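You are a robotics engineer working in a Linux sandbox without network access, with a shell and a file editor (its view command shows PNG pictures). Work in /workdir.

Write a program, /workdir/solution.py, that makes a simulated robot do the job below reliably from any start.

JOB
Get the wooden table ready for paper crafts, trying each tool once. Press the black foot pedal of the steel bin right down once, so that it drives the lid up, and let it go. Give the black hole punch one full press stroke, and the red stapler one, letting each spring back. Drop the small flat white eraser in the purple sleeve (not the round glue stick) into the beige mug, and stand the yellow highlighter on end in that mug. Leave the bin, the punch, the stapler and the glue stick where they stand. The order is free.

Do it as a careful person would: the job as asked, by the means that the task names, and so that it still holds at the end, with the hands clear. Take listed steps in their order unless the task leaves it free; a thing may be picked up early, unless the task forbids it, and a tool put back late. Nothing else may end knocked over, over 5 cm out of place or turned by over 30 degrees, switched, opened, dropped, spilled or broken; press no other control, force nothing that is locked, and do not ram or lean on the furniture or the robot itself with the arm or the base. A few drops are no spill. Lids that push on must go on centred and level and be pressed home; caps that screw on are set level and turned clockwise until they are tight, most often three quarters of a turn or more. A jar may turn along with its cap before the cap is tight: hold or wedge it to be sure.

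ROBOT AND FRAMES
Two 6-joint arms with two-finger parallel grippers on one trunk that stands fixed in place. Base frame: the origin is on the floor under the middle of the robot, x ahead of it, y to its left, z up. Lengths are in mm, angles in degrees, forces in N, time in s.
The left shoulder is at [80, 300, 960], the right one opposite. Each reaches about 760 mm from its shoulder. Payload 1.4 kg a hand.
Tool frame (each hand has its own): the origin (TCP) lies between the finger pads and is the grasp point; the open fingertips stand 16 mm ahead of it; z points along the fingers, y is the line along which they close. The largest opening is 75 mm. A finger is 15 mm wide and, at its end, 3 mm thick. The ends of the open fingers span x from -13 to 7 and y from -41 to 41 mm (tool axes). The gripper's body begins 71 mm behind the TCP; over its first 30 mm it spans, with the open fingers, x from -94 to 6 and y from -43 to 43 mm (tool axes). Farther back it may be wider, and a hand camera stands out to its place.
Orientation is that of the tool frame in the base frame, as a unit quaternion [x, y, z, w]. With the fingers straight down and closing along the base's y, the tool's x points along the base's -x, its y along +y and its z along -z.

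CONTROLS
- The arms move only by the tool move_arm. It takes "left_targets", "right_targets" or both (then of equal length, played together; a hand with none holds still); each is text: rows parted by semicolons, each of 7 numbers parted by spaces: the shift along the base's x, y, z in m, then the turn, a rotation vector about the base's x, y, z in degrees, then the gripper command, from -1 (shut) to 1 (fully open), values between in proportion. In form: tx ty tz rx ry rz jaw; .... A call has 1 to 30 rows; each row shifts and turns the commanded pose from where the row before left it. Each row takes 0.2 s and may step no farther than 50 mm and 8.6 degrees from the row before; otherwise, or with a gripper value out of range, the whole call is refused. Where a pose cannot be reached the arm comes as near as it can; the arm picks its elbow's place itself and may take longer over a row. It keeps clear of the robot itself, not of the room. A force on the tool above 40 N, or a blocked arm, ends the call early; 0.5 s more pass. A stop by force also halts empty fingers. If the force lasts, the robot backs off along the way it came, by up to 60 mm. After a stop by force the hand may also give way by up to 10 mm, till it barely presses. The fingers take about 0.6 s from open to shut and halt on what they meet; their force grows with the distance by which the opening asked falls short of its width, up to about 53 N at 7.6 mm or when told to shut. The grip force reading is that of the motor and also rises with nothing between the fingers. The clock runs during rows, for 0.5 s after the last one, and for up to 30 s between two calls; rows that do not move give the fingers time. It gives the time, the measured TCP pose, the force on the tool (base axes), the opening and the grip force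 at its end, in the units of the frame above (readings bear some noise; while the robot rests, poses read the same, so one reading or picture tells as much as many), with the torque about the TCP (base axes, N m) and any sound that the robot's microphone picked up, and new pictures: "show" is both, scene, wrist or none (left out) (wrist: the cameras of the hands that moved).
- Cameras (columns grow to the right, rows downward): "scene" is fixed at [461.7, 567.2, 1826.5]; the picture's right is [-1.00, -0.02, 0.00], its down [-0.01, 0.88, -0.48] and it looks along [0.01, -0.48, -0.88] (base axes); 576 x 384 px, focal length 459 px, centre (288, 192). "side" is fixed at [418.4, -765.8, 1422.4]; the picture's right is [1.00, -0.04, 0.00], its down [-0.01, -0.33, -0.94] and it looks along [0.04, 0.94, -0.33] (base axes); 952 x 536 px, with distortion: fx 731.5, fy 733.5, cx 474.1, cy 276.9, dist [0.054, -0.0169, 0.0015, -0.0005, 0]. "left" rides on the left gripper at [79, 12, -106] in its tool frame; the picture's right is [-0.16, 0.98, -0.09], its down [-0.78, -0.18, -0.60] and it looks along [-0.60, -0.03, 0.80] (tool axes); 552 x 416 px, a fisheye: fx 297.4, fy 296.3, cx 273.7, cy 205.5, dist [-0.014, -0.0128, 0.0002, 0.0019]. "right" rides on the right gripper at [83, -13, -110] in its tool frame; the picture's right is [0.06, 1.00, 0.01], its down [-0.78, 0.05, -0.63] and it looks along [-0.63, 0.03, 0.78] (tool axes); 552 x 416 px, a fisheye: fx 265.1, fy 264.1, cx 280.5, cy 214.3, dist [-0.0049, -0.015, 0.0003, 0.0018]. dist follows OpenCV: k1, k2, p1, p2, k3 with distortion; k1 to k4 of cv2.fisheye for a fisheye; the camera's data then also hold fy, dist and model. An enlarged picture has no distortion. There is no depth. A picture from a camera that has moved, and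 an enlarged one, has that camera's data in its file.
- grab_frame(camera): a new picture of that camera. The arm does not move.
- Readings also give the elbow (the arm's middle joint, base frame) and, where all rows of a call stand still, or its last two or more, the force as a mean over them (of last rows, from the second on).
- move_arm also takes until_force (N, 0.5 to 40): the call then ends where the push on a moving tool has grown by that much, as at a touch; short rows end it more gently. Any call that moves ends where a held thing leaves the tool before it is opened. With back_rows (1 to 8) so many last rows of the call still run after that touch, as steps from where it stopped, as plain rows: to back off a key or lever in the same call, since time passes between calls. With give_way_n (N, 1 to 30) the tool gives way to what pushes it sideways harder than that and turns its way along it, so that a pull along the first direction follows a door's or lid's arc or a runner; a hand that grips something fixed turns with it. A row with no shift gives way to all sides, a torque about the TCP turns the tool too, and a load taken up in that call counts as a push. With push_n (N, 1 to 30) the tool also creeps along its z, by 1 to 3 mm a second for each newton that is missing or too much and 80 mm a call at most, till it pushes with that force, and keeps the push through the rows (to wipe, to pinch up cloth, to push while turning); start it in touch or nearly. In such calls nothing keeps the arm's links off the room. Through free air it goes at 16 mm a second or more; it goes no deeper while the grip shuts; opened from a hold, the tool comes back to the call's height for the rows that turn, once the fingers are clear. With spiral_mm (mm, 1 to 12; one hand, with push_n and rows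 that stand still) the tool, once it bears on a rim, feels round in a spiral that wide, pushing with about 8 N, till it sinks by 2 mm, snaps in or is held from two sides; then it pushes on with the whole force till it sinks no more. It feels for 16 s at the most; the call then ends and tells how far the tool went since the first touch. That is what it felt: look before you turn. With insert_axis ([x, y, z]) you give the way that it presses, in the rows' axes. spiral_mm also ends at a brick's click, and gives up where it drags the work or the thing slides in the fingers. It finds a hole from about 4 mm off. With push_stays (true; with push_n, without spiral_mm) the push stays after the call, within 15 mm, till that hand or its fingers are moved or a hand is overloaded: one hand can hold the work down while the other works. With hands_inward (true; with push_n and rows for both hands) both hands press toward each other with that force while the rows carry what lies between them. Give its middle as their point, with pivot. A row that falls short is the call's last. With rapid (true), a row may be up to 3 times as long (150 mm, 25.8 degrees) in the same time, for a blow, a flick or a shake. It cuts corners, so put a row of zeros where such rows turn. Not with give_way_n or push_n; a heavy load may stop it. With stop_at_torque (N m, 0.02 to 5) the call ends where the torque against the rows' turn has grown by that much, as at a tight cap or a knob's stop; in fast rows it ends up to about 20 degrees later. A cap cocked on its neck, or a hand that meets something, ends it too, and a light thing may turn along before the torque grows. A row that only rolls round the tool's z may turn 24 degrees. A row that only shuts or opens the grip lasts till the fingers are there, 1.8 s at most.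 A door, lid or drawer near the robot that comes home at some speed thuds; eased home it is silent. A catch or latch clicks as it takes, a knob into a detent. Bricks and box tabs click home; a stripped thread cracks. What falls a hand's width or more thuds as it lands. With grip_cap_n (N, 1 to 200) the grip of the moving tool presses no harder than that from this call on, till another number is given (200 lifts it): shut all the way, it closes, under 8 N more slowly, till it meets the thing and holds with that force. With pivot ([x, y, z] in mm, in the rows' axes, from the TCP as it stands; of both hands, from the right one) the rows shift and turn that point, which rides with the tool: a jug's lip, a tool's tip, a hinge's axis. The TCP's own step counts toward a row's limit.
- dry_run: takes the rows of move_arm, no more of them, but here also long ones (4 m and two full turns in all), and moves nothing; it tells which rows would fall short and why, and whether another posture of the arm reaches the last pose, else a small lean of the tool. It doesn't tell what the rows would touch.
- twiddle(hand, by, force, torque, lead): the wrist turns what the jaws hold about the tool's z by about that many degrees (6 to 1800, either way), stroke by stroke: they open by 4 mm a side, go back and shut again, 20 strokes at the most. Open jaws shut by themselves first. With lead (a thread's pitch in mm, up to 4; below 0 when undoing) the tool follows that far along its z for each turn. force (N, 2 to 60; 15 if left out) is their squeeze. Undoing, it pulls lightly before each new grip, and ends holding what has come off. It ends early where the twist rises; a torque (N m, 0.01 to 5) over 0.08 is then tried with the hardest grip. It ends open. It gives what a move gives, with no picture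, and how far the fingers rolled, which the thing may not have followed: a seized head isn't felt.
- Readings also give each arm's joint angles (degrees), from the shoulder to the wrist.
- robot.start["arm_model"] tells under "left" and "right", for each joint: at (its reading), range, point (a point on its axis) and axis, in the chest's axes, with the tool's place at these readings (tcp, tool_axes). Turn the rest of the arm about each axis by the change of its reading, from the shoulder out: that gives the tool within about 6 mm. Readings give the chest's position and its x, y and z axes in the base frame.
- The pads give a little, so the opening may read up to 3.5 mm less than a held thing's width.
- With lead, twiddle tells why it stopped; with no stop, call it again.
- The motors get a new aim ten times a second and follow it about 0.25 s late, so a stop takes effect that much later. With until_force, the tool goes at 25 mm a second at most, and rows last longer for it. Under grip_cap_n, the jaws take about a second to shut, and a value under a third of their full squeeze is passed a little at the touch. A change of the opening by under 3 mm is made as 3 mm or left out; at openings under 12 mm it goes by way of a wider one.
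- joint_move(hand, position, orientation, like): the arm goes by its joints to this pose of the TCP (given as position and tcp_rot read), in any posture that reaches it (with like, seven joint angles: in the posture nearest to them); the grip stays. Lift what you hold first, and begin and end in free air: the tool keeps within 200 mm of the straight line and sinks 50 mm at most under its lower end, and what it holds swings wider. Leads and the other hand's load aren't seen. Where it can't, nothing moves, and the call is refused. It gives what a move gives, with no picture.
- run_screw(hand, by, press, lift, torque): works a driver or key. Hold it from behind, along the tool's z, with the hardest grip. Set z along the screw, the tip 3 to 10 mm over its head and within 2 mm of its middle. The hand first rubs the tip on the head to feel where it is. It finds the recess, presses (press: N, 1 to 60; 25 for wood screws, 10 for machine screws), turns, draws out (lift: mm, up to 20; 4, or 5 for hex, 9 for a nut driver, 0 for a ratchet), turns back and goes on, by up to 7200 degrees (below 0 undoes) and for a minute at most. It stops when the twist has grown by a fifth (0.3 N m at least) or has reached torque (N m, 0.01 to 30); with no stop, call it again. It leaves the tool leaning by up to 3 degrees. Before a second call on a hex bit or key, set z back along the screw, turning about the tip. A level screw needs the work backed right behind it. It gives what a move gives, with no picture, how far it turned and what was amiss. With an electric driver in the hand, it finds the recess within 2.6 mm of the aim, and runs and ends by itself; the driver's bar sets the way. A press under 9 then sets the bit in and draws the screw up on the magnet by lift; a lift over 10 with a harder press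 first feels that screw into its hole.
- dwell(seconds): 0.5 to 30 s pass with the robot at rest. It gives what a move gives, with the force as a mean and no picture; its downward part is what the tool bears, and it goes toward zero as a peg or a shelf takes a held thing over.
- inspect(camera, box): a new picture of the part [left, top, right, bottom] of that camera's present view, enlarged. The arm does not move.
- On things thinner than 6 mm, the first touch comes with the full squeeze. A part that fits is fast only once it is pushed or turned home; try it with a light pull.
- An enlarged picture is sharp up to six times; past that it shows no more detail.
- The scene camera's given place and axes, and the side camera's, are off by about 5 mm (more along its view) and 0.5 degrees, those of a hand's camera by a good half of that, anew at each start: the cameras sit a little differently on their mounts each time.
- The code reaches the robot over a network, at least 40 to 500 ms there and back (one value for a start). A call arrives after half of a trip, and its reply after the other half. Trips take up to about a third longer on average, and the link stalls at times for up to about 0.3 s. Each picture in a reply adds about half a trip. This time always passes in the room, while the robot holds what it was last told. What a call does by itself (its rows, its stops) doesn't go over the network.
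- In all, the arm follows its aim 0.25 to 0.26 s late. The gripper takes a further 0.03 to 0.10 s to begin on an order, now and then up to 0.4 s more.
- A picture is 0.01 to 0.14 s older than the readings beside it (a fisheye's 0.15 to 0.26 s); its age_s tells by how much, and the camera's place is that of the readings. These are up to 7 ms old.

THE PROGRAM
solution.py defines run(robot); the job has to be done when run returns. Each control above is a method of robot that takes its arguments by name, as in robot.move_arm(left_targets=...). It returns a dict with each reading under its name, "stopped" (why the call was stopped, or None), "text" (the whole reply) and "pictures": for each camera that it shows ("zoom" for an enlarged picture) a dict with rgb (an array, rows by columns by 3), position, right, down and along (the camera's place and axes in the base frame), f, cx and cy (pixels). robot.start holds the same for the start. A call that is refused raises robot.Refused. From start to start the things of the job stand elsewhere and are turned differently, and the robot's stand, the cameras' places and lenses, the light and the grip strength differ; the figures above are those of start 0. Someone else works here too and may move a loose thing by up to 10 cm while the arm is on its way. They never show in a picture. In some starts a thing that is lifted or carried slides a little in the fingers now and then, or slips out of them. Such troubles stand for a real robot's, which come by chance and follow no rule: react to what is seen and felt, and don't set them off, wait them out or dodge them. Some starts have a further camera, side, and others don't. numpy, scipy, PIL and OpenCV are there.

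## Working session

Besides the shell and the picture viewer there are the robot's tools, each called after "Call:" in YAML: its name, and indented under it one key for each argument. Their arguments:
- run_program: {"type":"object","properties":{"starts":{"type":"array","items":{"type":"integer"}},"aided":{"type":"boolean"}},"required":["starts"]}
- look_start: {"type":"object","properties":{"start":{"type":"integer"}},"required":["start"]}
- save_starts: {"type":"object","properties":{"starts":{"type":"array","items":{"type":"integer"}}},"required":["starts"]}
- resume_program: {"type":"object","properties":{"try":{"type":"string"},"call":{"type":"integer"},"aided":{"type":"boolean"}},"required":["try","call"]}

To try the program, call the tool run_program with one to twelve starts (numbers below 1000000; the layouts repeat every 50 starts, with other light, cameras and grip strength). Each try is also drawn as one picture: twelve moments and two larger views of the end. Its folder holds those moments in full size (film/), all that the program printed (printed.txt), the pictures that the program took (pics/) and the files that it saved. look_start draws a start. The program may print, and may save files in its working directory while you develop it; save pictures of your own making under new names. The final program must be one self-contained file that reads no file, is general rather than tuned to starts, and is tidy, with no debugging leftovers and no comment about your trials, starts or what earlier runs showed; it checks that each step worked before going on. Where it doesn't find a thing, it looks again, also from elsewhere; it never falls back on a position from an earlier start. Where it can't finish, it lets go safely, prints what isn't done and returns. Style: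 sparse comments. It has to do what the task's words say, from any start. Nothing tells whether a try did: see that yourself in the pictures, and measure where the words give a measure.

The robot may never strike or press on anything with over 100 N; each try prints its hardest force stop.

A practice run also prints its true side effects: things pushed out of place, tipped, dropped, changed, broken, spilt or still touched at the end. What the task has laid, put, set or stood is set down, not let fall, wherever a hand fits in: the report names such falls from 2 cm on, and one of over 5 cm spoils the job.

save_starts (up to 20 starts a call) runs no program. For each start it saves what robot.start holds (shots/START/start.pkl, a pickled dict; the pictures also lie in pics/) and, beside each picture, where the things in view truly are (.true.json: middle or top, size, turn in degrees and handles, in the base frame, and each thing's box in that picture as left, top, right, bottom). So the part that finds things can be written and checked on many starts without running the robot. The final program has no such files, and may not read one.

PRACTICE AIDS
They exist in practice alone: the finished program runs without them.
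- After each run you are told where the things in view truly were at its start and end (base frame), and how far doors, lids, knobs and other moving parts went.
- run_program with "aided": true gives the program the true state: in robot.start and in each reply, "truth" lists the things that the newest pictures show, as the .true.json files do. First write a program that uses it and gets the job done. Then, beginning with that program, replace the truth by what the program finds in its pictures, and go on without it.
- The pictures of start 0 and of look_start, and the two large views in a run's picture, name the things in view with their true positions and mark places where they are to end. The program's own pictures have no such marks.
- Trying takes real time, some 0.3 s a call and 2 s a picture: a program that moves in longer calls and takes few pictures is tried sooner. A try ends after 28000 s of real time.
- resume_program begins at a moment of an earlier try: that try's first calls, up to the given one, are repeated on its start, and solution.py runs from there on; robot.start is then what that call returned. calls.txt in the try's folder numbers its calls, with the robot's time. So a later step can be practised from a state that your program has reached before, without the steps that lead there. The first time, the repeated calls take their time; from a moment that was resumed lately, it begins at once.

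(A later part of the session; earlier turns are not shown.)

```bash
cd /workdir; cat src/55_plans.py
```

```text
# Choosing how the hands go about each step.

Lever = namedtuple('Lever', 'spots z stroke drift slopes leeway sound')
LEVERS = {BIN: Lever(grid([152], (0, -24, 24)), 44, 27, 2, (0, -.11), (12, 14), 'click'),
          PUNCH: Lever(grid([32], (0, -18, 18, -34, 34)), 67, 17, 8, (.14, 0), (11, 11), 'thud'),
          STAPLER: Lever([(33, 0)], 60, 15, 4, (0, 0), (11, 8), 'thud')}
PRESS_FORCE = 26
GRASP_PLAY = 28
RELEASE_OPENING = {ERASER: 31, HIGHLIGHTER: 33}
END_GRIP = {ERASER: 0, HIGHLIGHTER: 46}
BANKS = {ERASER: range(-15, 16, 5), HIGHLIGHTER: range(-30, 31, 5)}
SKEWS = {GRASP_PLAY: (-20, -10, 0, 10, 20), GRASP_PLAY + 24: (-58, -50, -40, -30, 30, 40, 50, 58)}


class Plan(namedtuple('Plan', 'cost arm thing offsets turns hold opening direct', defaults=[None] * 5 + [0, True])):
    """Tool poses about a thing, from where the hand waits to where it acts."""

    def goal(self, table):
        return self.thing.point(table) + self.offsets[-1]

    def way(self, table):
        places = self.thing.point(table) + self.offsets
        if self.arm.slack(self.arm.joints(places, self.turns)).min() < -6:
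            raise Trouble(f'the way is out of reach of the {self.arm.side} arm')
        return self.arm.nearest_joints(places, self.turns)


class Hold(namedtuple('Hold', 'name middle angle')):
    """Where a thing lies between the fingers: its middle in the tool frame, and its axis from x toward z."""

    @property
    def axis(self):
        return turn(1, -self.angle)[:, 0]

    def changed(self, swing, slide):
        return Hold(self.name, turn(1, -swing) @ (self.middle + slide * self.axis), self.angle + swing)

    def balls(self):
        size = SIZES[self.name]
        centres = self.middle + np.linspace(-.5, .5, 8)[:, None] * (size.length - size.width) * self.axis
        return np.c_[centres, np.full(8, size.width / 2 + 1)]


def tilt(R):
    return np.arccos(np.clip(-R[..., 2, 2], -1, 1)) / DEG


def cheapest(plans):
    return min(plans, key=lambda plan: plan.cost, default=Plan(np.inf))


def pinches(name, insets, leans, banks, skews):
    """Ways to pinch a lying thing with the fingertips on the table, in its frame: poses, holds and their costs."""
    size = SIZES[name]
    flip, wanted, lean, bank, skew = grid((0, 180), insets, leans, banks, skews).T
    # Fingers that close askew on a thing's end squeeze it out, so they take it nearer to its middle.
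    inset = wanted * (1 - abs(skew) / 85)
    R = turn(2, (flip + skew) * DEG) @ turn(0, bank * DEG) @ turn(1, -lean * DEG) @ turn(0, np.pi)
    tips = grid((-5, 3), (-size.width / 2 - 3, size.width / 2 + 3), TIP[2:])
    depth = (size.height / 2 + (R[:, 2] @ tips.T).min(1)) / R[:, 2, 2]
    p = size.height / 2 * UP - inset[:, None] * turn(2, flip * DEG)[:, :, 0] - depth[:, None] * R[:, :, 2]
    offsets = p + np.multiply.outer([60, 22, 0], unit(UP - R[:, :, 2]))
    middles = depth[:, None] * UP + inset[:, None] * turn(1, -lean * DEG)[:, :, 0]
    holds = [Hold(name, middle, angle) for middle, angle in zip(middles, lean * DEG)]
    span = (size.width + FINGER_WIDTH * abs(np.sin(skew * DEG))) / np.cos(skew * DEG)
    escape = np.maximum(span * abs(np.sin(bank * DEG)) - size.height / 2, 0)
    cost = bank ** 2 / 12 + skew ** 2 / 16 + lean ** 2 / 150 + 25 * escape ** 2 + (wanted - inset) ** 2 / 10
    return offsets, R, holds, cost


class Planner:
    def __init__(self, scene):
        self.scene = scene
        self.in_mug = []

    def obstacles(self, arm, but=None):
        blocks = TRUNK + self.scene.blocks(but)
        blocks += [Block(other.root[0] + 80, other.root[1], 0, 230, 70, 50, 2000)
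                   for other in self.scene.arms if other is not arm]
        if BIN not in self.scene.things:
            blocks.append(Block(*arm.root[:2], 0, 5000, 5000, 5000, 2000, 5000 - 410))
        return blocks

    def press(self, name, setback=0):
        scene, thing, lever = self.scene, self.scene.things[name], LEVERS[name]
        origin, axes = thing.frame(scene.table)
        handle, *rest = thing.blocks(scene.table)
        plans = []
        for arm, (x, y) in itertools.product(scene.arms, lever.spots):
            spot = axes @ [x - setback, y, lever.z - 2 * lever.slopes[0] * setback]
            R = arm.orientations(origin + spot)
            R = R[tilt(R) < 82]
            p = spot + 2 * UP - R @ (TIP - [0, 0, 3]) + 5 * np.clip(5 * R[:, 2:, 0], -1, 1) * R[:, :, 0]
            pressed = p + lever.drift * axes[:, 0] - (lever.stroke + 6) * UP
            offsets = np.array([p + 30 * UP - 35 * R[:, :, 2], p + 14 * UP, p, pressed])
            ways = arm.joints(origin + offsets, R)
            strained = arm.strained(ways[-1], -PRESS_FORCE * UP)
            blocks = self.obstacles(arm, name) + [block for block in rest if block.top > handle.top]
            cost = arm.awkwardness(ways, blocks, 0, touched=[scene.table_block()])
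            cost += arm.awkwardness(ways[2:3], [], 0, touched=[handle._replace(top=scene.table + spot[2] - 5)]) / 2
            lag = angle_between(arm.pose(strained)[1], R) / DEG
            cost += tilt(R) / 2 + 3 * np.maximum(tilt(R) - 70, 0) + lag + np.maximum(lag - 48, 0) + y ** 2 / 120
            cost[arm.slack(strained) < 1] = np.inf
            i = cost.argmin()
            astride = abs(R[i, :, 1] @ axes[:, 1]) > .7 and abs(R[i, 2, 1]) < .12
            plans.append(Plan(cost[i], arm, thing, offsets[:3, i], R[i], opening=12 * astride))
        return cheapest(plans)

    def pinch_costs(self, arm, name, places, offsets, R, play):
        """How awkward each pinch is for the thing lying at each place."""
        yaws = turn(2, places[:, 2])
        origins = np.c_[places[:, :2], np.full(len(places), self.scene.table)]
        ways = arm.joints(origins[:, None] + np.einsum('pij,snj->spni', yaws, offsets), yaws[:, None] @ R)
        cost = arm.awkwardness(ways.reshape(len(offsets), -1, 6), self.obstacles(arm, name), SIZES[name].width + play,
                               touched=[self.scene.table_block()])
        return cost.reshape(len(places), len(R))

    def shoves(self, name, p, R, holds):
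        """How far each pinch pushes other things, as the closing fingers swing the thing into line."""
        centres = p[:, None] + np.array([hold.balls()[:, :3] for hold in holds]) @ R.swapaxes(1, 2)
        gaps = [block.gap(centres) for block in TRUNK + self.scene.blocks(but=name)]
        return np.maximum(SIZES[name].width / 2 + 4 - np.min(gaps, (0, 2)), 0)

    def grasps(self, name, insets):
        """The best grasp for each arm and lean, the cheapest first."""
        thing = self.scene.things[name]
        yaw = turn(2, thing.place[2])

        def grasp(arm, lean, play):
            offsets, R, holds, cost = pinches(name, insets, [lean], BANKS[name], SKEWS[play])
            cost += self.pinch_costs(arm, name, thing.place[None], offsets, R, play)[0]
            cost += self.shoves(name, thing.point(self.scene.table) + offsets[-1] @ yaw.T, yaw @ R, holds) ** 2 / 2
            i = cost.argmin()
            return Plan(cost[i], arm, thing, offsets[:, i] @ yaw.T, yaw @ R[i], holds[i], SIZES[name].width + play)

        plans = [cheapest(grasp(arm, lean, play) for play in SKEWS)
                 for arm, lean in itertools.product(self.scene.arms, range(-50, 51, 10))]
        return sorted((plan for plan in plans if np.isfinite(plan.cost)), key=lambda plan: plan.cost)

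    def pick(self, name, detour):
        """A grasp to take the thing to the mug or, if that is worth the detour, to lay it more handily first."""
        plans = [plan._replace(cost=plan.cost + self.deliver(plan.arm, plan.hold).cost)
                 for plan in self.grasps(name, [END_GRIP[name]])]
        if cheapest(plans).cost > detour + 30:
            plans += [plan._replace(cost=plan.cost / 2 + self.lay(plan.arm, plan.hold).cost + detour, direct=False)
                      for plan in self.grasps(name, np.array([0, -1, 1]) * SIZES[name].length / 4)[:4]]
        return cheapest(plans)

    def lay(self, arm, hold):
        """Lays the held thing down among the other things, where it can be taken up well for the mug."""
        name, scene = hold.name, self.scene
        hull = ConvexHull(np.vstack(scene.on_table)[:, :2])
        places = grid(*(np.arange(low, high, 25) for low, high in zip(hull.min_bound, hull.max_bound)),
                      np.arange(0, 180, 20) * DEG)
        along = np.multiply.outer(np.linspace(-.5, .5, 5) * SIZES[name].length, turn(2, places[:, 2])[:, :, 0])
        points = np.c_[places[:, :2], np.full(len(places), scene.table)] + along
        inside = (points[1:4, :, :2] @ hull.equations[:, :2].T + hull.equations[:, 2]).max((0, 2)) < 5
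        free = np.min([block.footprint().gap(points) for block in scene.blocks(but=name)], (0, 1)) > 35
        places = places[inside & free & (length(places[:, :2] - arm.root[:2]) < 620)]
        if not len(places):
            return Plan(np.inf)
        afterwards = np.full(len(places), 500.)
        for other, lean in itertools.product(scene.arms, (-20, 0, 10, 20, 30)):
            offsets, R, holds, cost = pinches(name, [END_GRIP[name]], [lean], (-14, -7, 0, 7, 14), [0])
            cost += self.deliver(other, holds[2]).cost
            if np.isfinite(cost).any():
                cost = cost + self.pinch_costs(other, name, places, offsets, R, GRASP_PLAY)
                afterwards = np.minimum(afterwards, cost.min(1))
        inset = hold.middle[0] / np.cos(hold.angle)
        offsets, R, _, cost = pinches(name, [inset], [hold.angle / DEG], BANKS[name], [0])
        now = scene.things[name].place if name in scene.things else arm.pose(arm.q)[0]
        cost = cost / 4 + self.pinch_costs(arm, name, places, offsets, R, GRASP_PLAY) / 2
        cost += (afterwards + length(places[:, :2] - now[:2]) / 15)[:, None]
        place, i = np.unravel_index(cost.argmin(), cost.shape)
        yaw = turn(2, places[place, 2])
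        return Plan(cost[place, i], arm, Thing(None, [*places[place], 1]), offsets[:, i] @ yaw.T, yaw @ R[i], hold)

    def deliver(self, arm, hold):
        if MUG not in self.scene.things:
            return Plan(np.inf)
        return self.drop(arm, hold) if hold.name == ERASER else self.stand(arm, hold)

    def drop(self, arm, hold):
        """Holds the eraser low in the mug and to one side, so that the middle stays free."""
        R = arm.orientations(self.scene.things[MUG].point(self.scene.table))
        steepness = abs(R[:, 2] @ hold.axis)
        waiting = (MUG_RIM + 40 + 25 * steepness)[:, None] * UP
        sideways = np.multiply.outer([0, .4, 1], R[:, :, 1] * [1, 1, 0])
        plans = []
        for depth, aside in [(14, 12), (14, -12), (4, 12), (4, -12), (0, 0), (-12, 0), (-24, 0)]:
            heights = np.array(np.broadcast_arrays(waiting, (MUG_RIM - depth + 6) * UP, (MUG_RIM - depth) * UP))
            offsets = heights + aside * sideways - R @ hold.middle
            cost = 40 - depth - 3.5 * abs(aside) + tilt(R) / 4 + 25 * steepness ** 8 + 60 * R[:, 2, 1] ** 2
            plans.append(self.into_mug(arm, hold, offsets, np.array([R] * 3), cost, hold.balls()))
        return cheapest(plans)

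    def footings(self, ups):
        """For each lean of the highlighter, two places for its foot from which it can't topple far, and their costs."""
        feet, lean = disc_grid(29, 4) @ np.eye(2, 3), np.arccos(ups[:, 2:])
        falls = (ups * [1, 1, 0])[:, None] + 3.5 * DEG * CIRCLE[::3]
        rocks_back = length(falls)[..., None] < 8 * DEG
        ahead = unit(np.where(rocks_back, -falls, falls)) @ feet.T
        resting = np.arctan((np.sqrt(ahead ** 2 + 36 ** 2 - length(feet) ** 2) - ahead) / (MUG_RIM - MUG_FLOOR)) / DEG
        toppling = np.clip(length(falls) / DEG / 4 - .75, .1, 1)
        cost = (toppling[..., None] * resting ** 2).mean(1) / 10 + (lean / DEG) ** 2 / 40 + length(feet) ** 2 / 120
        for block in self.in_mug:
            cost += np.clip(18 - block.gap(feet), 0, 14) ** 2 / 4
        at_rim = length(feet[:, :2] + (MUG_RIM * ups[:, :2] / ups[:, 2:])[:, None])
        costs = np.stack([cost + np.maximum(at_rim - limit, 0) ** 2 / 8 for limit in (20, 29)], 1)
        heights = MUG_FLOOR + SIZES[HIGHLIGHTER].width / 2 * np.sin(lean)
        return feet[costs.argmin(-1)] + heights[..., None] * UP, costs.min(-1)

    def stand(self, arm, hold):
        """Holds the highlighter upright in the mug with its end on the floor; far out, the hand tips on its way."""
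        mug = self.scene.things[MUG].point(self.scene.table)
        end = hold.middle + SIZES[HIGHLIGHTER].length / 2 * hold.axis
        leans = Rotation.from_rotvec(np.r_[disc_grid(3, 2), disc_grid(33, 5.5)] @ np.eye(2, 3) * DEG).as_matrix()
        feet, costs = self.footings(leans[:, :, 2])
        R = leans[:, None] @ turn(2, np.arange(0, 360, 15) * DEG) @ turn(1, hold.angle + np.pi / 2)
        lean, choice, yaw = np.nonzero(arm.slack(arm.joints(mug + feet[:, :, None] - R[:, None] @ end, R[:, None])) > 0)
        foot, cost, R = feet[lean, choice], costs[lean, choice], R[lean, yaw]
        heights = np.array([1, .7, .4, .12, 0])[:, None, None]
        plans = []
        for tipping in (0, 15):
            turns = Rotation.from_rotvec(np.outer(heights * tipping * DEG, unit(np.cross(mug - arm.root, UP))))
            turns = turns.as_matrix()[:, None] @ R
            offsets = (1 - heights ** 2 / 2) * foot + heights * (MUG_RIM + 24) * UP - turns @ end
            plans.append(self.into_mug(arm, hold, offsets, turns, cost + tipping / 2, NOTHING))
        return cheapest(plans)

    def into_mug(self, arm, hold, offsets, turns, cost, load):
        if not len(cost):
            return Plan(np.inf)
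        mug = self.scene.things[MUG]
        ways = arm.joints(mug.point(self.scene.table) + offsets[[0, -1]], turns[[0, -1]])
        blocks = self.obstacles(arm, hold.name) + [self.scene.table_block()]
        cost = cost + arm.awkwardness(ways, blocks, RELEASE_OPENING[hold.name], load)
        i = cost.argmin()
        return Plan(cost[i], arm, mug, offsets[:, i], turns[:, i], hold)
```

```bash
cd /workdir; cmp solution.py /tmp/final_v7.py && echo same; grep -c "pickle\|truth\|ONLY" solution.py; tail -n 16 solution.py; ls runs | tail -4
```

```text
same
0
    return False


def run(robot):
    shop = Workshop(robot)
    attempt(2, shop.survey)
    undone = [f'pressing the {name}' for name in LEVERS if not attempt(4, shop.press, name)]
    for name in (ERASER, HIGHLIGHTER):
        if not attempt(1, shop.put_in_mug, name):
            undone.append(f'putting the {name} into the mug')
        if shop.holding():
            attempt(2, shop.lay_down)
    for arm in shop.arms:
        if not attempt(2, shop.park, arm):
            undone.append(f'taking the {arm.side} hand away')
    print('Not done: ' + ', '.join(undone) if undone else 'Done.')
062_start580
063_start576
063_start580
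063_start586
```

Call:
run_program:
  starts: [38,39,40,41,42,43,44,45,46,47,48,49]
  aided: false

```text
start 38: the program ran to its end; ended at 271 s after 166 calls; force stops 0; side effects: none; picture: runs/064_start38/film.png
truly, at the start (base frame, mm): trash can pedal middle [661.0, -315.0, 942.0], turned to -0.0 degrees (shut 0.0, open 6.0); hole punch lever middle [755.0, -62.0, 959.0], turned to -0.0 degrees (shut 0.0, open 16.0); stapler arm middle [606.0, -140.0, 942.0], turned to -0.0 degrees (shut 0.0, open 9.0); eraser middle [521.0, 0.0, 909.0], turned -13.0 degrees; cart mug top [636.0, 72.0, 908.0], turned 19.0 degrees; highlighter middle [585.0, 307.0, 911.0], turned -148.0 degrees; stapler middle [606.0, -138.0, 918.0], turned -67.0 degrees; mug middle [653.0, 78.0, 953.0], turned 19.0 degrees; trash can middle [792.0, -388.0, 1075.0], turned -119.0 degrees; hole punch middle [765.0, -64.0, 921.0], turned -100.0 degrees
truly, at the end (base frame, mm): trash can pedal middle [661.0, -315.0, 942.0], turned to -0.0 degrees (shut 0.0, open 6.0); hole punch lever middle [755.0, -62.0, 959.0], turned to -0.0 degrees (shut 0.0, open 16.0); stapler arm middle [606.0, -140.0, 942.0], turned to -0.0 degrees (shut 0.0, open 9.0); eraser middle [649.0, 81.0, 914.0], turned -44.0 degrees; cart mug top [636.0, 72.0, 908.0], turned 19.0 degrees; highlighter middle [616.0, 75.0, 969.0], turned -15.0 degrees; stapler middle [606.0, -138.0, 918.0], turned -67.0 degrees; mug middle [653.0, 78.0, 953.0], turned 19.0 degrees
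truly, parts that move: trash can pedal turns from 0 (shut) to 6 (open) degrees: -0 at the start, -0 to 6.5 on the way, -0 at the end; hole punch lever turns from 0 (shut) to 16 (open) degrees: -0 at the start, -0 to 16 on the way, -0 at the end; stapler arm turns from 0 (shut) to 9 (open) degrees: -0 at the start, -0 to 9 on the way, -0 at the end; trash can lid turns from 0 (shut) to 94 (open) degrees: -0 at the start, -0 to 28.7 on the way, -0 at the end
Done.

start 39: the program ran to its end; ended at 284 s after 158 calls; force stops 0; side effects: none; picture: runs/064_start39/film.png
truly, at the start (base frame, mm): trash can pedal middle [747.0, -313.0, 930.0], turned to -0.0 degrees (shut 0.0, open 6.0); hole punch lever middle [846.0, 137.0, 944.0], turned to -0.0 degrees (shut 0.0, open 16.0); stapler arm middle [702.0, 53.0, 934.0], turned to -0.0 degrees (shut 0.0, open 9.0); eraser middle [615.0, 163.0, 896.0], turned -94.0 degrees; cart mug top [636.0, 307.0, 896.0], turned -53.0 degrees; highlighter middle [668.0, 447.0, 899.0], turned -10.0 degrees; mug middle [647.0, 293.0, 941.0], turned -53.0 degrees; stapler middle [702.0, 55.0, 907.0], turned -68.0 degrees
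truly, at the end (base frame, mm): trash can pedal middle [747.0, -313.0, 930.0], turned to -0.0 degrees (shut 0.0, open 6.0); hole punch lever middle [846.0, 137.0, 944.0], turned to -0.0 degrees (shut 0.0, open 16.0); stapler arm middle [702.0, 53.0, 934.0], turned to -0.0 degrees (shut 0.0, open 9.0); eraser middle [636.0, 323.0, 901.0], turned 5.0 degrees; cart mug top [636.0, 307.0, 896.0], turned -53.0 degrees; highlighter middle [661.0, 296.0, 957.0], turned 5.0 degrees; mug middle [647.0, 293.0, 941.0], turned -53.0 degrees
truly, parts that move: trash can pedal turns from 0 (shut) to 6 (open) degrees: -0 at the start, -0 to 6.5 on the way, -0 at the end; hole punch lever turns from 0 (shut) to 16 (open) degrees: -0 at the start, -0 to -0 on the way, -0 at the end; stapler arm turns from 0 (shut) to 9 (open) degrees: -0 at the start, -0 to 9 on the way, -0 at the end; trash can lid turns from 0 (shut) to 94 (open) degrees: -0 at the start, -0 to 40.5 on the way, -0 at the end
the left arm stopped in row 6 (left hand): the arm was blocked (forearm on something outside); the commanded pose is now the measured one
no hand can get at the hole punch
no hand can get at the hole punch
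no hand can get at the hole punch
Not done: pressing the hole punch

start 40: the program ran to its end; ended at 310 s after 162 calls; force stops 0; side effects: none; picture: runs/064_start40/film.png
truly, at the start (base frame, mm): trash can pedal middle [540.0, -166.0, 938.0], turned to -0.0 degrees (shut 0.0, open 6.0); hole punch lever middle [654.0, 81.0, 954.0], turned to -0.0 degrees (shut 0.0, open 16.0); stapler arm middle [500.0, -17.0, 943.0], turned to -0.0 degrees (shut 0.0, open 9.0); eraser middle [434.0, 106.0, 905.0], turned 43.0 degrees; cart mug top [555.0, 196.0, 904.0], turned -124.0 degrees; highlighter middle [440.0, 430.0, 907.0], turned 12.0 degrees; mug middle [545.0, 181.0, 949.0], turned -124.0 degrees; stapler middle [500.0, -16.0, 916.0], turned -58.0 degrees; trash can middle [678.0, -226.0, 1071.0], turned -114.0 degrees; hole punch middle [660.0, 74.0, 917.0], turned -139.0 degrees; glue stick middle [743.0, 244.0, 948.0], turned 133.0 degrees
truly, at the end (base frame, mm): trash can pedal middle [540.0, -166.0, 938.0], turned to -0.0 degrees (shut 0.0, open 6.0); hole punch lever middle [654.0, 81.0, 954.0], turned to -0.0 degrees (shut 0.0, open 16.0); stapler arm middle [500.0, -17.0, 943.0], turned to -0.0 degrees (shut 0.0, open 9.0); eraser middle [551.0, 189.0, 910.0], turned -140.0 degrees; cart mug top [555.0, 196.0, 904.0], turned -124.0 degrees; highlighter middle [575.0, 176.0, 965.0], turned -48.0 degrees; mug middle [545.0, 181.0, 949.0], turned -124.0 degrees; stapler middle [500.0, -16.0, 916.0], turned -58.0 degrees; trash can middle [678.0, -226.0, 1071.0], turned -114.0 degrees
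truly, parts that move: trash can pedal turns from 0 (shut) to 6 (open) degrees: -0 at the start, -0 to 6.5 on the way, -0 at the end; hole punch lever turns from 0 (shut) to 16 (open) degrees: -0 at the start, -0 to 16 on the way, -0 at the end; stapler arm turns from 0 (shut) to 9 (open) degrees: -0 at the start, -0 to 9 on the way, -0 at the end; trash can lid turns from 0 (shut) to 94 (open) degrees: -0 at the start, -0 to 16.5 on the way, -0 at the end
Done.

start 41: the program ran to its end; ended at 287 s after 179 calls; force stops 0; side effects: none; picture: runs/064_start41/film.png
truly, at the start (base frame, mm): trash can pedal middle [599.0, -158.0, 942.0], turned to -0.0 degrees (shut 0.0, open 6.0); hole punch lever middle [689.0, 121.0, 959.0], turned to -0.0 degrees (shut 0.0, open 16.0); stapler arm middle [537.0, 48.0, 941.0], turned to -0.0 degrees (shut 0.0, open 9.0); eraser middle [484.0, 185.0, 909.0], turned -33.0 degrees; cart mug top [591.0, 260.0, 908.0], turned -113.0 degrees; highlighter middle [562.0, 400.0, 911.0], turned -36.0 degrees; mug middle [584.0, 243.0, 953.0], turned -113.0 degrees; stapler middle [536.0, 49.0, 918.0], turned -32.0 degrees; hole punch middle [694.0, 130.0, 921.0], turned -26.0 degrees
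truly, at the end (base frame, mm): trash can pedal middle [599.0, -158.0, 942.0], turned to -0.0 degrees (shut 0.0, open 6.0); hole punch lever middle [689.0, 121.0, 959.0], turned to -0.0 degrees (shut 0.0, open 16.0); stapler arm middle [537.0, 48.0, 941.0], turned to -0.0 degrees (shut 0.0, open 9.0); eraser middle [598.0, 247.0, 914.0], turned 40.0 degrees; cart mug top [591.0, 260.0, 908.0], turned -113.0 degrees; highlighter middle [569.0, 264.0, 969.0], turned -19.0 degrees; mug middle [584.0, 243.0, 953.0], turned -113.0 degrees; stapler middle [535.0, 49.0, 918.0], turned -32.0 degrees
truly, parts that move: trash can pedal turns from 0 (shut) to 6 (open) degrees: -0 at the start, -0 to 6.5 on the way, -0 at the end; hole punch lever turns from 0 (shut) to 16 (open) degrees: -0 at the start, -0 to 16 on the way, -0 at the end; stapler arm turns from 0 (shut) to 9 (open) degrees: -0 at the start, -0 to 9 on the way, -0 at the end; trash can lid turns from 0 (shut) to 94 (open) degrees: -0 at the start, -0 to 25 on the way, -0 at the end
the left arm stopped in row 6 (left hand): the held thing left the tool; the commanded pose is now the measured one
Done.

start 42: the program ran to its end; ended at 307 s after 193 calls; force stops 0; side effects: none; picture: runs/064_start42/film.png
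truly, at the start (base frame, mm): trash can pedal middle [584.0, -181.0, 933.0], turned to -0.0 degrees (shut 0.0, open 6.0); hole punch lever middle [670.0, 29.0, 947.0], turned to -0.0 degrees (shut 0.0, open 16.0); stapler arm middle [520.0, -45.0, 934.0], turned to -0.0 degrees (shut 0.0, open 9.0); eraser middle [447.0, 46.0, 899.0], turned 67.0 degrees; cart mug top [509.0, 182.0, 899.0], turned -142.0 degrees; highlighter middle [498.0, 346.0, 902.0], turned 172.0 degrees; mug middle [495.0, 171.0, 944.0], turned -142.0 degrees; stapler middle [521.0, -44.0, 909.0], turned -144.0 degrees; trash can middle [715.0, -253.0, 1066.0], turned -119.0 degrees
truly, at the end (base frame, mm): trash can pedal middle [584.0, -182.0, 933.0], turned to -0.0 degrees (shut 0.0, open 6.0); hole punch lever middle [670.0, 29.0, 947.0], turned to -0.0 degrees (shut 0.0, open 16.0); stapler arm middle [520.0, -45.0, 934.0], turned to -0.0 degrees (shut 0.0, open 9.0); eraser middle [512.0, 182.0, 904.0], turned -157.0 degrees; cart mug top [509.0, 182.0, 899.0], turned -142.0 degrees; highlighter middle [527.0, 157.0, 960.0], turned -55.0 degrees; mug middle [495.0, 171.0, 944.0], turned -142.0 degrees; stapler middle [521.0, -44.0, 909.0], turned -144.0 degrees; trash can middle [715.0, -253.0, 1066.0], turned -119.0 degrees
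truly, parts that move: trash can pedal turns from 0 (shut) to 6 (open) degrees: -0 at the start, -0 to 6.5 on the way, -0 at the end; hole punch lever turns from 0 (shut) to 16 (open) degrees: -0 at the start, -0 to 16 on the way, -0 at the end; stapler arm turns from 0 (shut) to 9 (open) degrees: -0 at the start, -0 to 9 on the way, -0 at the end; trash can lid turns from 0 (shut) to 94 (open) degrees: -0 at the start, -0 to 23.1 on the way, -0 at the end
the eraser is not in the hand
Done.

start 43: the program ran to its end; ended at 252 s after 160 calls; force stops 0; side effects: none; picture: runs/064_start43/film.png
truly, at the start (base frame, mm): trash can pedal middle [645.0, -342.0, 948.0], turned to -0.0 degrees (shut 0.0, open 6.0); hole punch lever middle [762.0, 73.0, 963.0], turned to -0.0 degrees (shut 0.0, open 16.0); stapler arm middle [584.0, -2.0, 953.0], turned to -0.0 degrees (shut 0.0, open 9.0); eraser middle [545.0, 116.0, 914.0], turned 142.0 degrees; cart mug top [642.0, 140.0, 914.0], turned 133.0 degrees; highlighter middle [559.0, 320.0, 917.0], turned -36.0 degrees; mug middle [630.0, 153.0, 959.0], turned 133.0 degrees; stapler middle [585.0, -1.0, 926.0], turned -127.0 degrees; hole punch middle [771.0, 77.0, 927.0], turned -67.0 degrees
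truly, at the end (base frame, mm): trash can pedal middle [644.0, -342.0, 948.0], turned to -0.0 degrees (shut 0.0, open 6.0); hole punch lever middle [763.0, 74.0, 963.0], turned to -0.0 degrees (shut 0.0, open 16.0); stapler arm middle [584.0, -2.0, 953.0], turned to -0.0 degrees (shut 0.0, open 9.0); eraser middle [641.0, 126.0, 919.0], turned 178.0 degrees; cart mug top [642.0, 140.0, 914.0], turned 133.0 degrees; highlighter middle [625.0, 152.0, 975.0], turned -30.0 degrees; mug middle [630.0, 153.0, 959.0], turned 133.0 degrees; stapler middle [585.0, -1.0, 926.0], turned -127.0 degrees
truly, parts that move: trash can pedal turns from 0 (shut) to 6 (open) degrees: -0 at the start, -0 to 6.5 on the way, -0 at the end; hole punch lever turns from 0 (shut) to 16 (open) degrees: -0 at the start, -0 to 16 on the way, -0 at the end; stapler arm turns from 0 (shut) to 9 (open) degrees: -0 at the start, -0 to 9 on the way, -0 at the end; trash can lid turns from 0 (shut) to 94 (open) degrees: -0 at the start, -0 to 25.7 on the way, -0 at the end
Done.

start 44: the program ran to its end; ended at 276 s after 140 calls; force stops 0; side effects: none; picture: runs/064_start44/film.png
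truly, at the start (base frame, mm): trash can pedal middle [550.0, -178.0, 936.0], turned to -0.0 degrees (shut 0.0, open 6.0); hole punch lever middle [645.0, -11.0, 954.0], turned to -0.0 degrees (shut 0.0, open 16.0); stapler arm middle [483.0, -61.0, 940.0], turned to -0.0 degrees (shut 0.0, open 9.0); eraser middle [470.0, 94.0, 903.0], turned 55.0 degrees; cart mug top [599.0, 155.0, 902.0], turned -161.0 degrees; highlighter middle [641.0, 263.0, 905.0], turned -43.0 degrees; mug middle [582.0, 149.0, 947.0], turned -161.0 degrees; stapler middle [483.0, -59.0, 913.0], turned -95.0 degrees
truly, at the end (base frame, mm): trash can pedal middle [550.0, -178.0, 936.0], turned to -0.0 degrees (shut 0.0, open 6.0); hole punch lever middle [645.0, -11.0, 954.0], turned to -0.0 degrees (shut 0.0, open 16.0); stapler arm middle [483.0, -61.0, 940.0], turned to -0.0 degrees (shut 0.0, open 9.0); eraser middle [587.0, 153.0, 913.0], turned -147.0 degrees; cart mug top [600.0, 155.0, 902.0], turned -161.0 degrees; highlighter middle [621.0, 140.0, 963.0], turned -107.0 degrees; stapler middle [483.0, -59.0, 913.0], turned -95.0 degrees; mug middle [582.0, 149.0, 947.0], turned -161.0 degrees; trash can middle [662.0, -278.0, 1069.0], turned -132.0 degrees; trash can lid middle [661.0, -277.0, 1260.0], turned to -0.0 degrees (shut 0.0, open 94.0)
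truly, parts that move: trash can pedal turns from 0 (shut) to 6 (open) degrees: -0 at the start, -0 to 6.5 on the way, -0 at the end; hole punch lever turns from 0 (shut) to 16 (open) degrees: -0 at the start, -0 to 16 on the way, -0 at the end; stapler arm turns from 0 (shut) to 9 (open) degrees: -0 at the start, -0 to 9 on the way, -0 at the end; trash can lid turns from 0 (shut) to 94 (open) degrees: -0 at the start, -0 to 22.5 on the way, -0 at the end
Done.

start 45: the program ran to its end; ended at 286 s after 167 calls; force stops 0; side effects: none; picture: runs/064_start45/film.png
truly, at the start (base frame, mm): trash can pedal middle [461.0, -297.0, 934.0], turned to -0.0 degrees (shut 0.0, open 6.0); hole punch lever middle [686.0, 14.0, 950.0], turned to -0.0 degrees (shut 0.0, open 16.0); stapler arm middle [516.0, -20.0, 938.0], turned to -0.0 degrees (shut 0.0, open 9.0); eraser middle [469.0, 103.0, 901.0], turned -130.0 degrees; cart mug top [614.0, 160.0, 900.0], turned -151.0 degrees; highlighter middle [592.0, 375.0, 903.0], turned 148.0 degrees; mug middle [598.0, 151.0, 945.0], turned -151.0 degrees; trash can middle [611.0, -289.0, 1067.0], turned -87.0 degrees; stapler middle [518.0, -19.0, 912.0], turned -153.0 degrees; hole punch middle [692.0, 21.0, 913.0], turned -44.0 degrees
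truly, at the end (base frame, mm): trash can pedal middle [461.0, -297.0, 934.0], turned to -0.0 degrees (shut 0.0, open 6.0); hole punch lever middle [686.0, 13.0, 950.0], turned to -0.0 degrees (shut 0.0, open 16.0); stapler arm middle [516.0, -20.0, 938.0], turned to -0.0 degrees (shut 0.0, open 9.0); eraser middle [618.0, 151.0, 906.0], turned 67.0 degrees; cart mug top [614.0, 160.0, 900.0], turned -151.0 degrees; highlighter middle [585.0, 165.0, 961.0], turned -11.0 degrees; trash can middle [611.0, -289.0, 1067.0], turned -87.0 degrees; mug middle [598.0, 151.0, 945.0], turned -151.0 degrees; stapler middle [518.0, -19.0, 912.0], turned -153.0 degrees; trash can lid middle [610.0, -289.0, 1258.0], turned to -0.0 degrees (shut 0.0, open 94.0)
truly, parts that move: trash can pedal turns from 0 (shut) to 6 (open) degrees: -0 at the start, -0 to 6.5 on the way, -0 at the end; hole punch lever turns from 0 (shut) to 16 (open) degrees: -0 at the start, -0 to 16 on the way, -0 at the end; stapler arm turns from 0 (shut) to 9 (open) degrees: -0 at the start, -0 to 9 on the way, -0 at the end; trash can lid turns from 0 (shut) to 94 (open) degrees: -0 at the start, -0 to 14.7 on the way, -0 at the end
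Done.

start 46: the program ran to its end; ended at 231 s after 141 calls; force stops 0; side effects: none; picture: runs/064_start46/film.png
truly, at the start (base frame, mm): trash can pedal middle [469.0, -253.0, 939.0], turned to -0.0 degrees (shut 0.0, open 6.0); hole punch lever middle [658.0, -34.0, 954.0], turned to -0.0 degrees (shut 0.0, open 16.0); stapler arm middle [508.0, -96.0, 941.0], turned to -0.0 degrees (shut 0.0, open 9.0); eraser middle [469.0, 51.0, 906.0], turned 138.0 degrees; cart mug top [611.0, 149.0, 905.0], turned 53.0 degrees; highlighter middle [554.0, 290.0, 908.0], turned 96.0 degrees; stapler middle [509.0, -95.0, 916.0], turned -147.0 degrees; trash can middle [612.0, -297.0, 1072.0], turned -107.0 degrees; mug middle [621.0, 164.0, 950.0], turned 53.0 degrees
truly, at the end (base frame, mm): trash can pedal middle [469.0, -253.0, 939.0], turned to -0.0 degrees (shut 0.0, open 6.0); hole punch lever middle [658.0, -34.0, 954.0], turned to -0.0 degrees (shut 0.0, open 16.0); stapler arm middle [508.0, -96.0, 941.0], turned to -0.0 degrees (shut 0.0, open 9.0); eraser middle [613.0, 156.0, 911.0], turned 129.0 degrees; cart mug top [611.0, 149.0, 905.0], turned 53.0 degrees; highlighter middle [589.0, 140.0, 966.0], turned 31.0 degrees; stapler middle [509.0, -95.0, 916.0], turned -147.0 degrees; trash can middle [612.0, -297.0, 1072.0], turned -107.0 degrees; mug middle [621.0, 164.0, 950.0], turned 53.0 degrees; trash can lid middle [611.0, -297.0, 1263.0], turned to -0.0 degrees (shut 0.0, open 94.0)
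truly, parts that move: trash can pedal turns from 0 (shut) to 6 (open) degrees: -0 at the start, -0 to 6.5 on the way, -0 at the end; hole punch lever turns from 0 (shut) to 16 (open) degrees: -0 at the start, -0 to 16 on the way, -0 at the end; stapler arm turns from 0 (shut) to 9 (open) degrees: -0 at the start, -0 to 9 on the way, -0 at the end; trash can lid turns from 0 (shut) to 94 (open) degrees: -0 at the start, -0 to 18.6 on the way, -0 at the end
Done.

start 47: the program ran to its end; ended at 272 s after 173 calls; force stops 0; side effects: none; picture: runs/064_start47/film.png
truly, at the start (base frame, mm): trash can pedal middle [700.0, -244.0, 945.0], turned to -0.0 degrees (shut 0.0, open 6.0); hole punch lever middle [746.0, -64.0, 961.0], turned to -0.0 degrees (shut 0.0, open 16.0); stapler arm middle [617.0, -136.0, 950.0], turned to -0.0 degrees (shut 0.0, open 9.0); eraser middle [550.0, -24.0, 912.0], turned -131.0 degrees; cart mug top [654.0, 70.0, 911.0], turned -8.0 degrees; highlighter middle [609.0, 248.0, 914.0], turned -139.0 degrees; stapler middle [618.0, -135.0, 923.0], turned -138.0 degrees; mug middle [672.0, 68.0, 956.0], turned -8.0 degrees; trash can middle [819.0, -336.0, 1078.0], turned -128.0 degrees; hole punch middle [756.0, -61.0, 924.0], turned -76.0 degrees
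truly, at the end (base frame, mm): trash can pedal middle [700.0, -244.0, 945.0], turned to -0.0 degrees (shut 0.0, open 6.0); hole punch lever middle [746.0, -63.0, 961.0], turned to -0.0 degrees (shut 0.0, open 16.0); stapler arm middle [617.0, -136.0, 950.0], turned to -0.0 degrees (shut 0.0, open 9.0); eraser middle [651.0, 87.0, 922.0], turned -167.0 degrees; cart mug top [654.0, 70.0, 911.0], turned -8.0 degrees; highlighter middle [674.0, 63.0, 972.0], turned 30.0 degrees; stapler middle [618.0, -135.0, 923.0], turned -138.0 degrees; mug middle [672.0, 68.0, 956.0], turned -8.0 degrees
truly, parts that move: trash can pedal turns from 0 (shut) to 6 (open) degrees: -0 at the start, -0 to 6.5 on the way, -0 at the end; hole punch lever turns from 0 (shut) to 16 (open) degrees: -0 at the start, -0 to 16 on the way, -0 at the end; stapler arm turns from 0 (shut) to 9 (open) degrees: -0 at the start, -0 to 9 on the way, -0 at the end; trash can lid turns from 0 (shut) to 94 (open) degrees: -0 at the start, -0 to 11.1 on the way, -0 at the end
Done.

start 48: the program ran to its end; ended at 319 s after 208 calls; force stops 0; side effects: none; picture: runs/064_start48/film.png
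truly, at the start (base frame, mm): trash can pedal middle [724.0, -363.0, 945.0], turned to -0.0 degrees (shut 0.0, open 6.0); hole punch lever middle [756.0, -18.0, 961.0], turned to -0.0 degrees (shut 0.0, open 16.0); stapler arm middle [603.0, -93.0, 945.0], turned to -0.0 degrees (shut 0.0, open 9.0); eraser middle [555.0, 28.0, 912.0], turned -94.0 degrees; cart mug top [644.0, 129.0, 911.0], turned 51.0 degrees; highlighter middle [547.0, 179.0, 915.0], turned -134.0 degrees; stapler middle [603.0, -92.0, 921.0], turned -74.0 degrees; mug middle [656.0, 143.0, 956.0], turned 51.0 degrees; trash can middle [799.0, -233.0, 1079.0], turned -30.0 degrees
truly, at the end (base frame, mm): trash can pedal middle [724.0, -363.0, 945.0], turned to -0.0 degrees (shut 0.0, open 6.0); hole punch lever middle [756.0, -18.0, 961.0], turned to -0.0 degrees (shut 0.0, open 16.0); stapler arm middle [603.0, -93.0, 945.0], turned to -0.0 degrees (shut 0.0, open 9.0); eraser middle [642.0, 121.0, 917.0], turned -15.0 degrees; cart mug top [644.0, 129.0, 911.0], turned 51.0 degrees; highlighter middle [661.0, 145.0, 972.0], turned -124.0 degrees; stapler middle [603.0, -92.0, 921.0], turned -74.0 degrees; mug middle [656.0, 143.0, 956.0], turned 51.0 degrees
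truly, parts that move: trash can pedal turns from 0 (shut) to 6 (open) degrees: -0 at the start, -0 to 6.5 on the way, -0 at the end; hole punch lever turns from 0 (shut) to 16 (open) degrees: -0 at the start, -0 to 16 on the way, -0 at the end; stapler arm turns from 0 (shut) to 9 (open) degrees: -0 at the start, -0 to 9 on the way, -0 at the end; trash can lid turns from 0 (shut) to 94 (open) degrees: -0 at the start, -0 to 13.6 on the way, -0 at the end
the highlighter is not in the hand
Done.

start 49: the program ran to its end; ended at 233 s after 136 calls; force stops 0; side effects: none; picture: runs/064_start49/film.png
truly, at the start (base frame, mm): trash can pedal middle [537.0, -247.0, 940.0], turned to -0.0 degrees (shut 0.0, open 6.0); hole punch lever middle [647.0, 198.0, 956.0], turned to -0.0 degrees (shut 0.0, open 16.0); stapler arm middle [474.0, 128.0, 943.0], turned to -0.0 degrees (shut 0.0, open 9.0); eraser middle [423.0, 234.0, 906.0], turned 46.0 degrees; highlighter middle [514.0, 572.0, 909.0], turned -78.0 degrees; mug middle [491.0, 368.0, 951.0], turned 150.0 degrees; stapler middle [475.0, 129.0, 917.0], turned -148.0 degrees; hole punch middle [653.0, 190.0, 919.0], turned -142.0 degrees; trash can middle [629.0, -129.0, 1073.0], turned -38.0 degrees
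truly, at the end (base frame, mm): trash can pedal middle [537.0, -247.0, 940.0], turned to -0.0 degrees (shut 0.0, open 6.0); hole punch lever middle [647.0, 198.0, 956.0], turned to -0.0 degrees (shut 0.0, open 16.0); stapler arm middle [474.0, 128.0, 943.0], turned to -0.0 degrees (shut 0.0, open 9.0); eraser middle [511.0, 371.0, 911.0], turned -16.0 degrees; cart mug top [507.0, 359.0, 906.0], turned 150.0 degrees; highlighter middle [489.0, 350.0, 967.0], turned 33.0 degrees; mug middle [491.0, 368.0, 951.0], turned 150.0 degrees; stapler middle [475.0, 129.0, 917.0], turned -148.0 degrees; trash can middle [629.0, -129.0, 1073.0], turned -38.0 degrees; hole punch middle [653.0, 190.0, 919.0], turned -142.0 degrees; trash can lid middle [629.0, -130.0, 1264.0], turned to -0.0 degrees (shut 0.0, open 94.0)
truly, parts that move: trash can pedal turns from 0 (shut) to 6 (open) degrees: -0 at the start, -0 to 6.5 on the way, -0 at the end; hole punch lever turns from 0 (shut) to 16 (open) degrees: -0 at the start, -0 to 16 on the way, -0 at the end; stapler arm turns from 0 (shut) to 9 (open) degrees: -0 at the start, -0 to 9 on the way, -0 at the end; trash can lid turns from 0 (shut) to 94 (open) degrees: -0 at the start, -0 to 20.8 on the way, -0 at the end
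Done.
```

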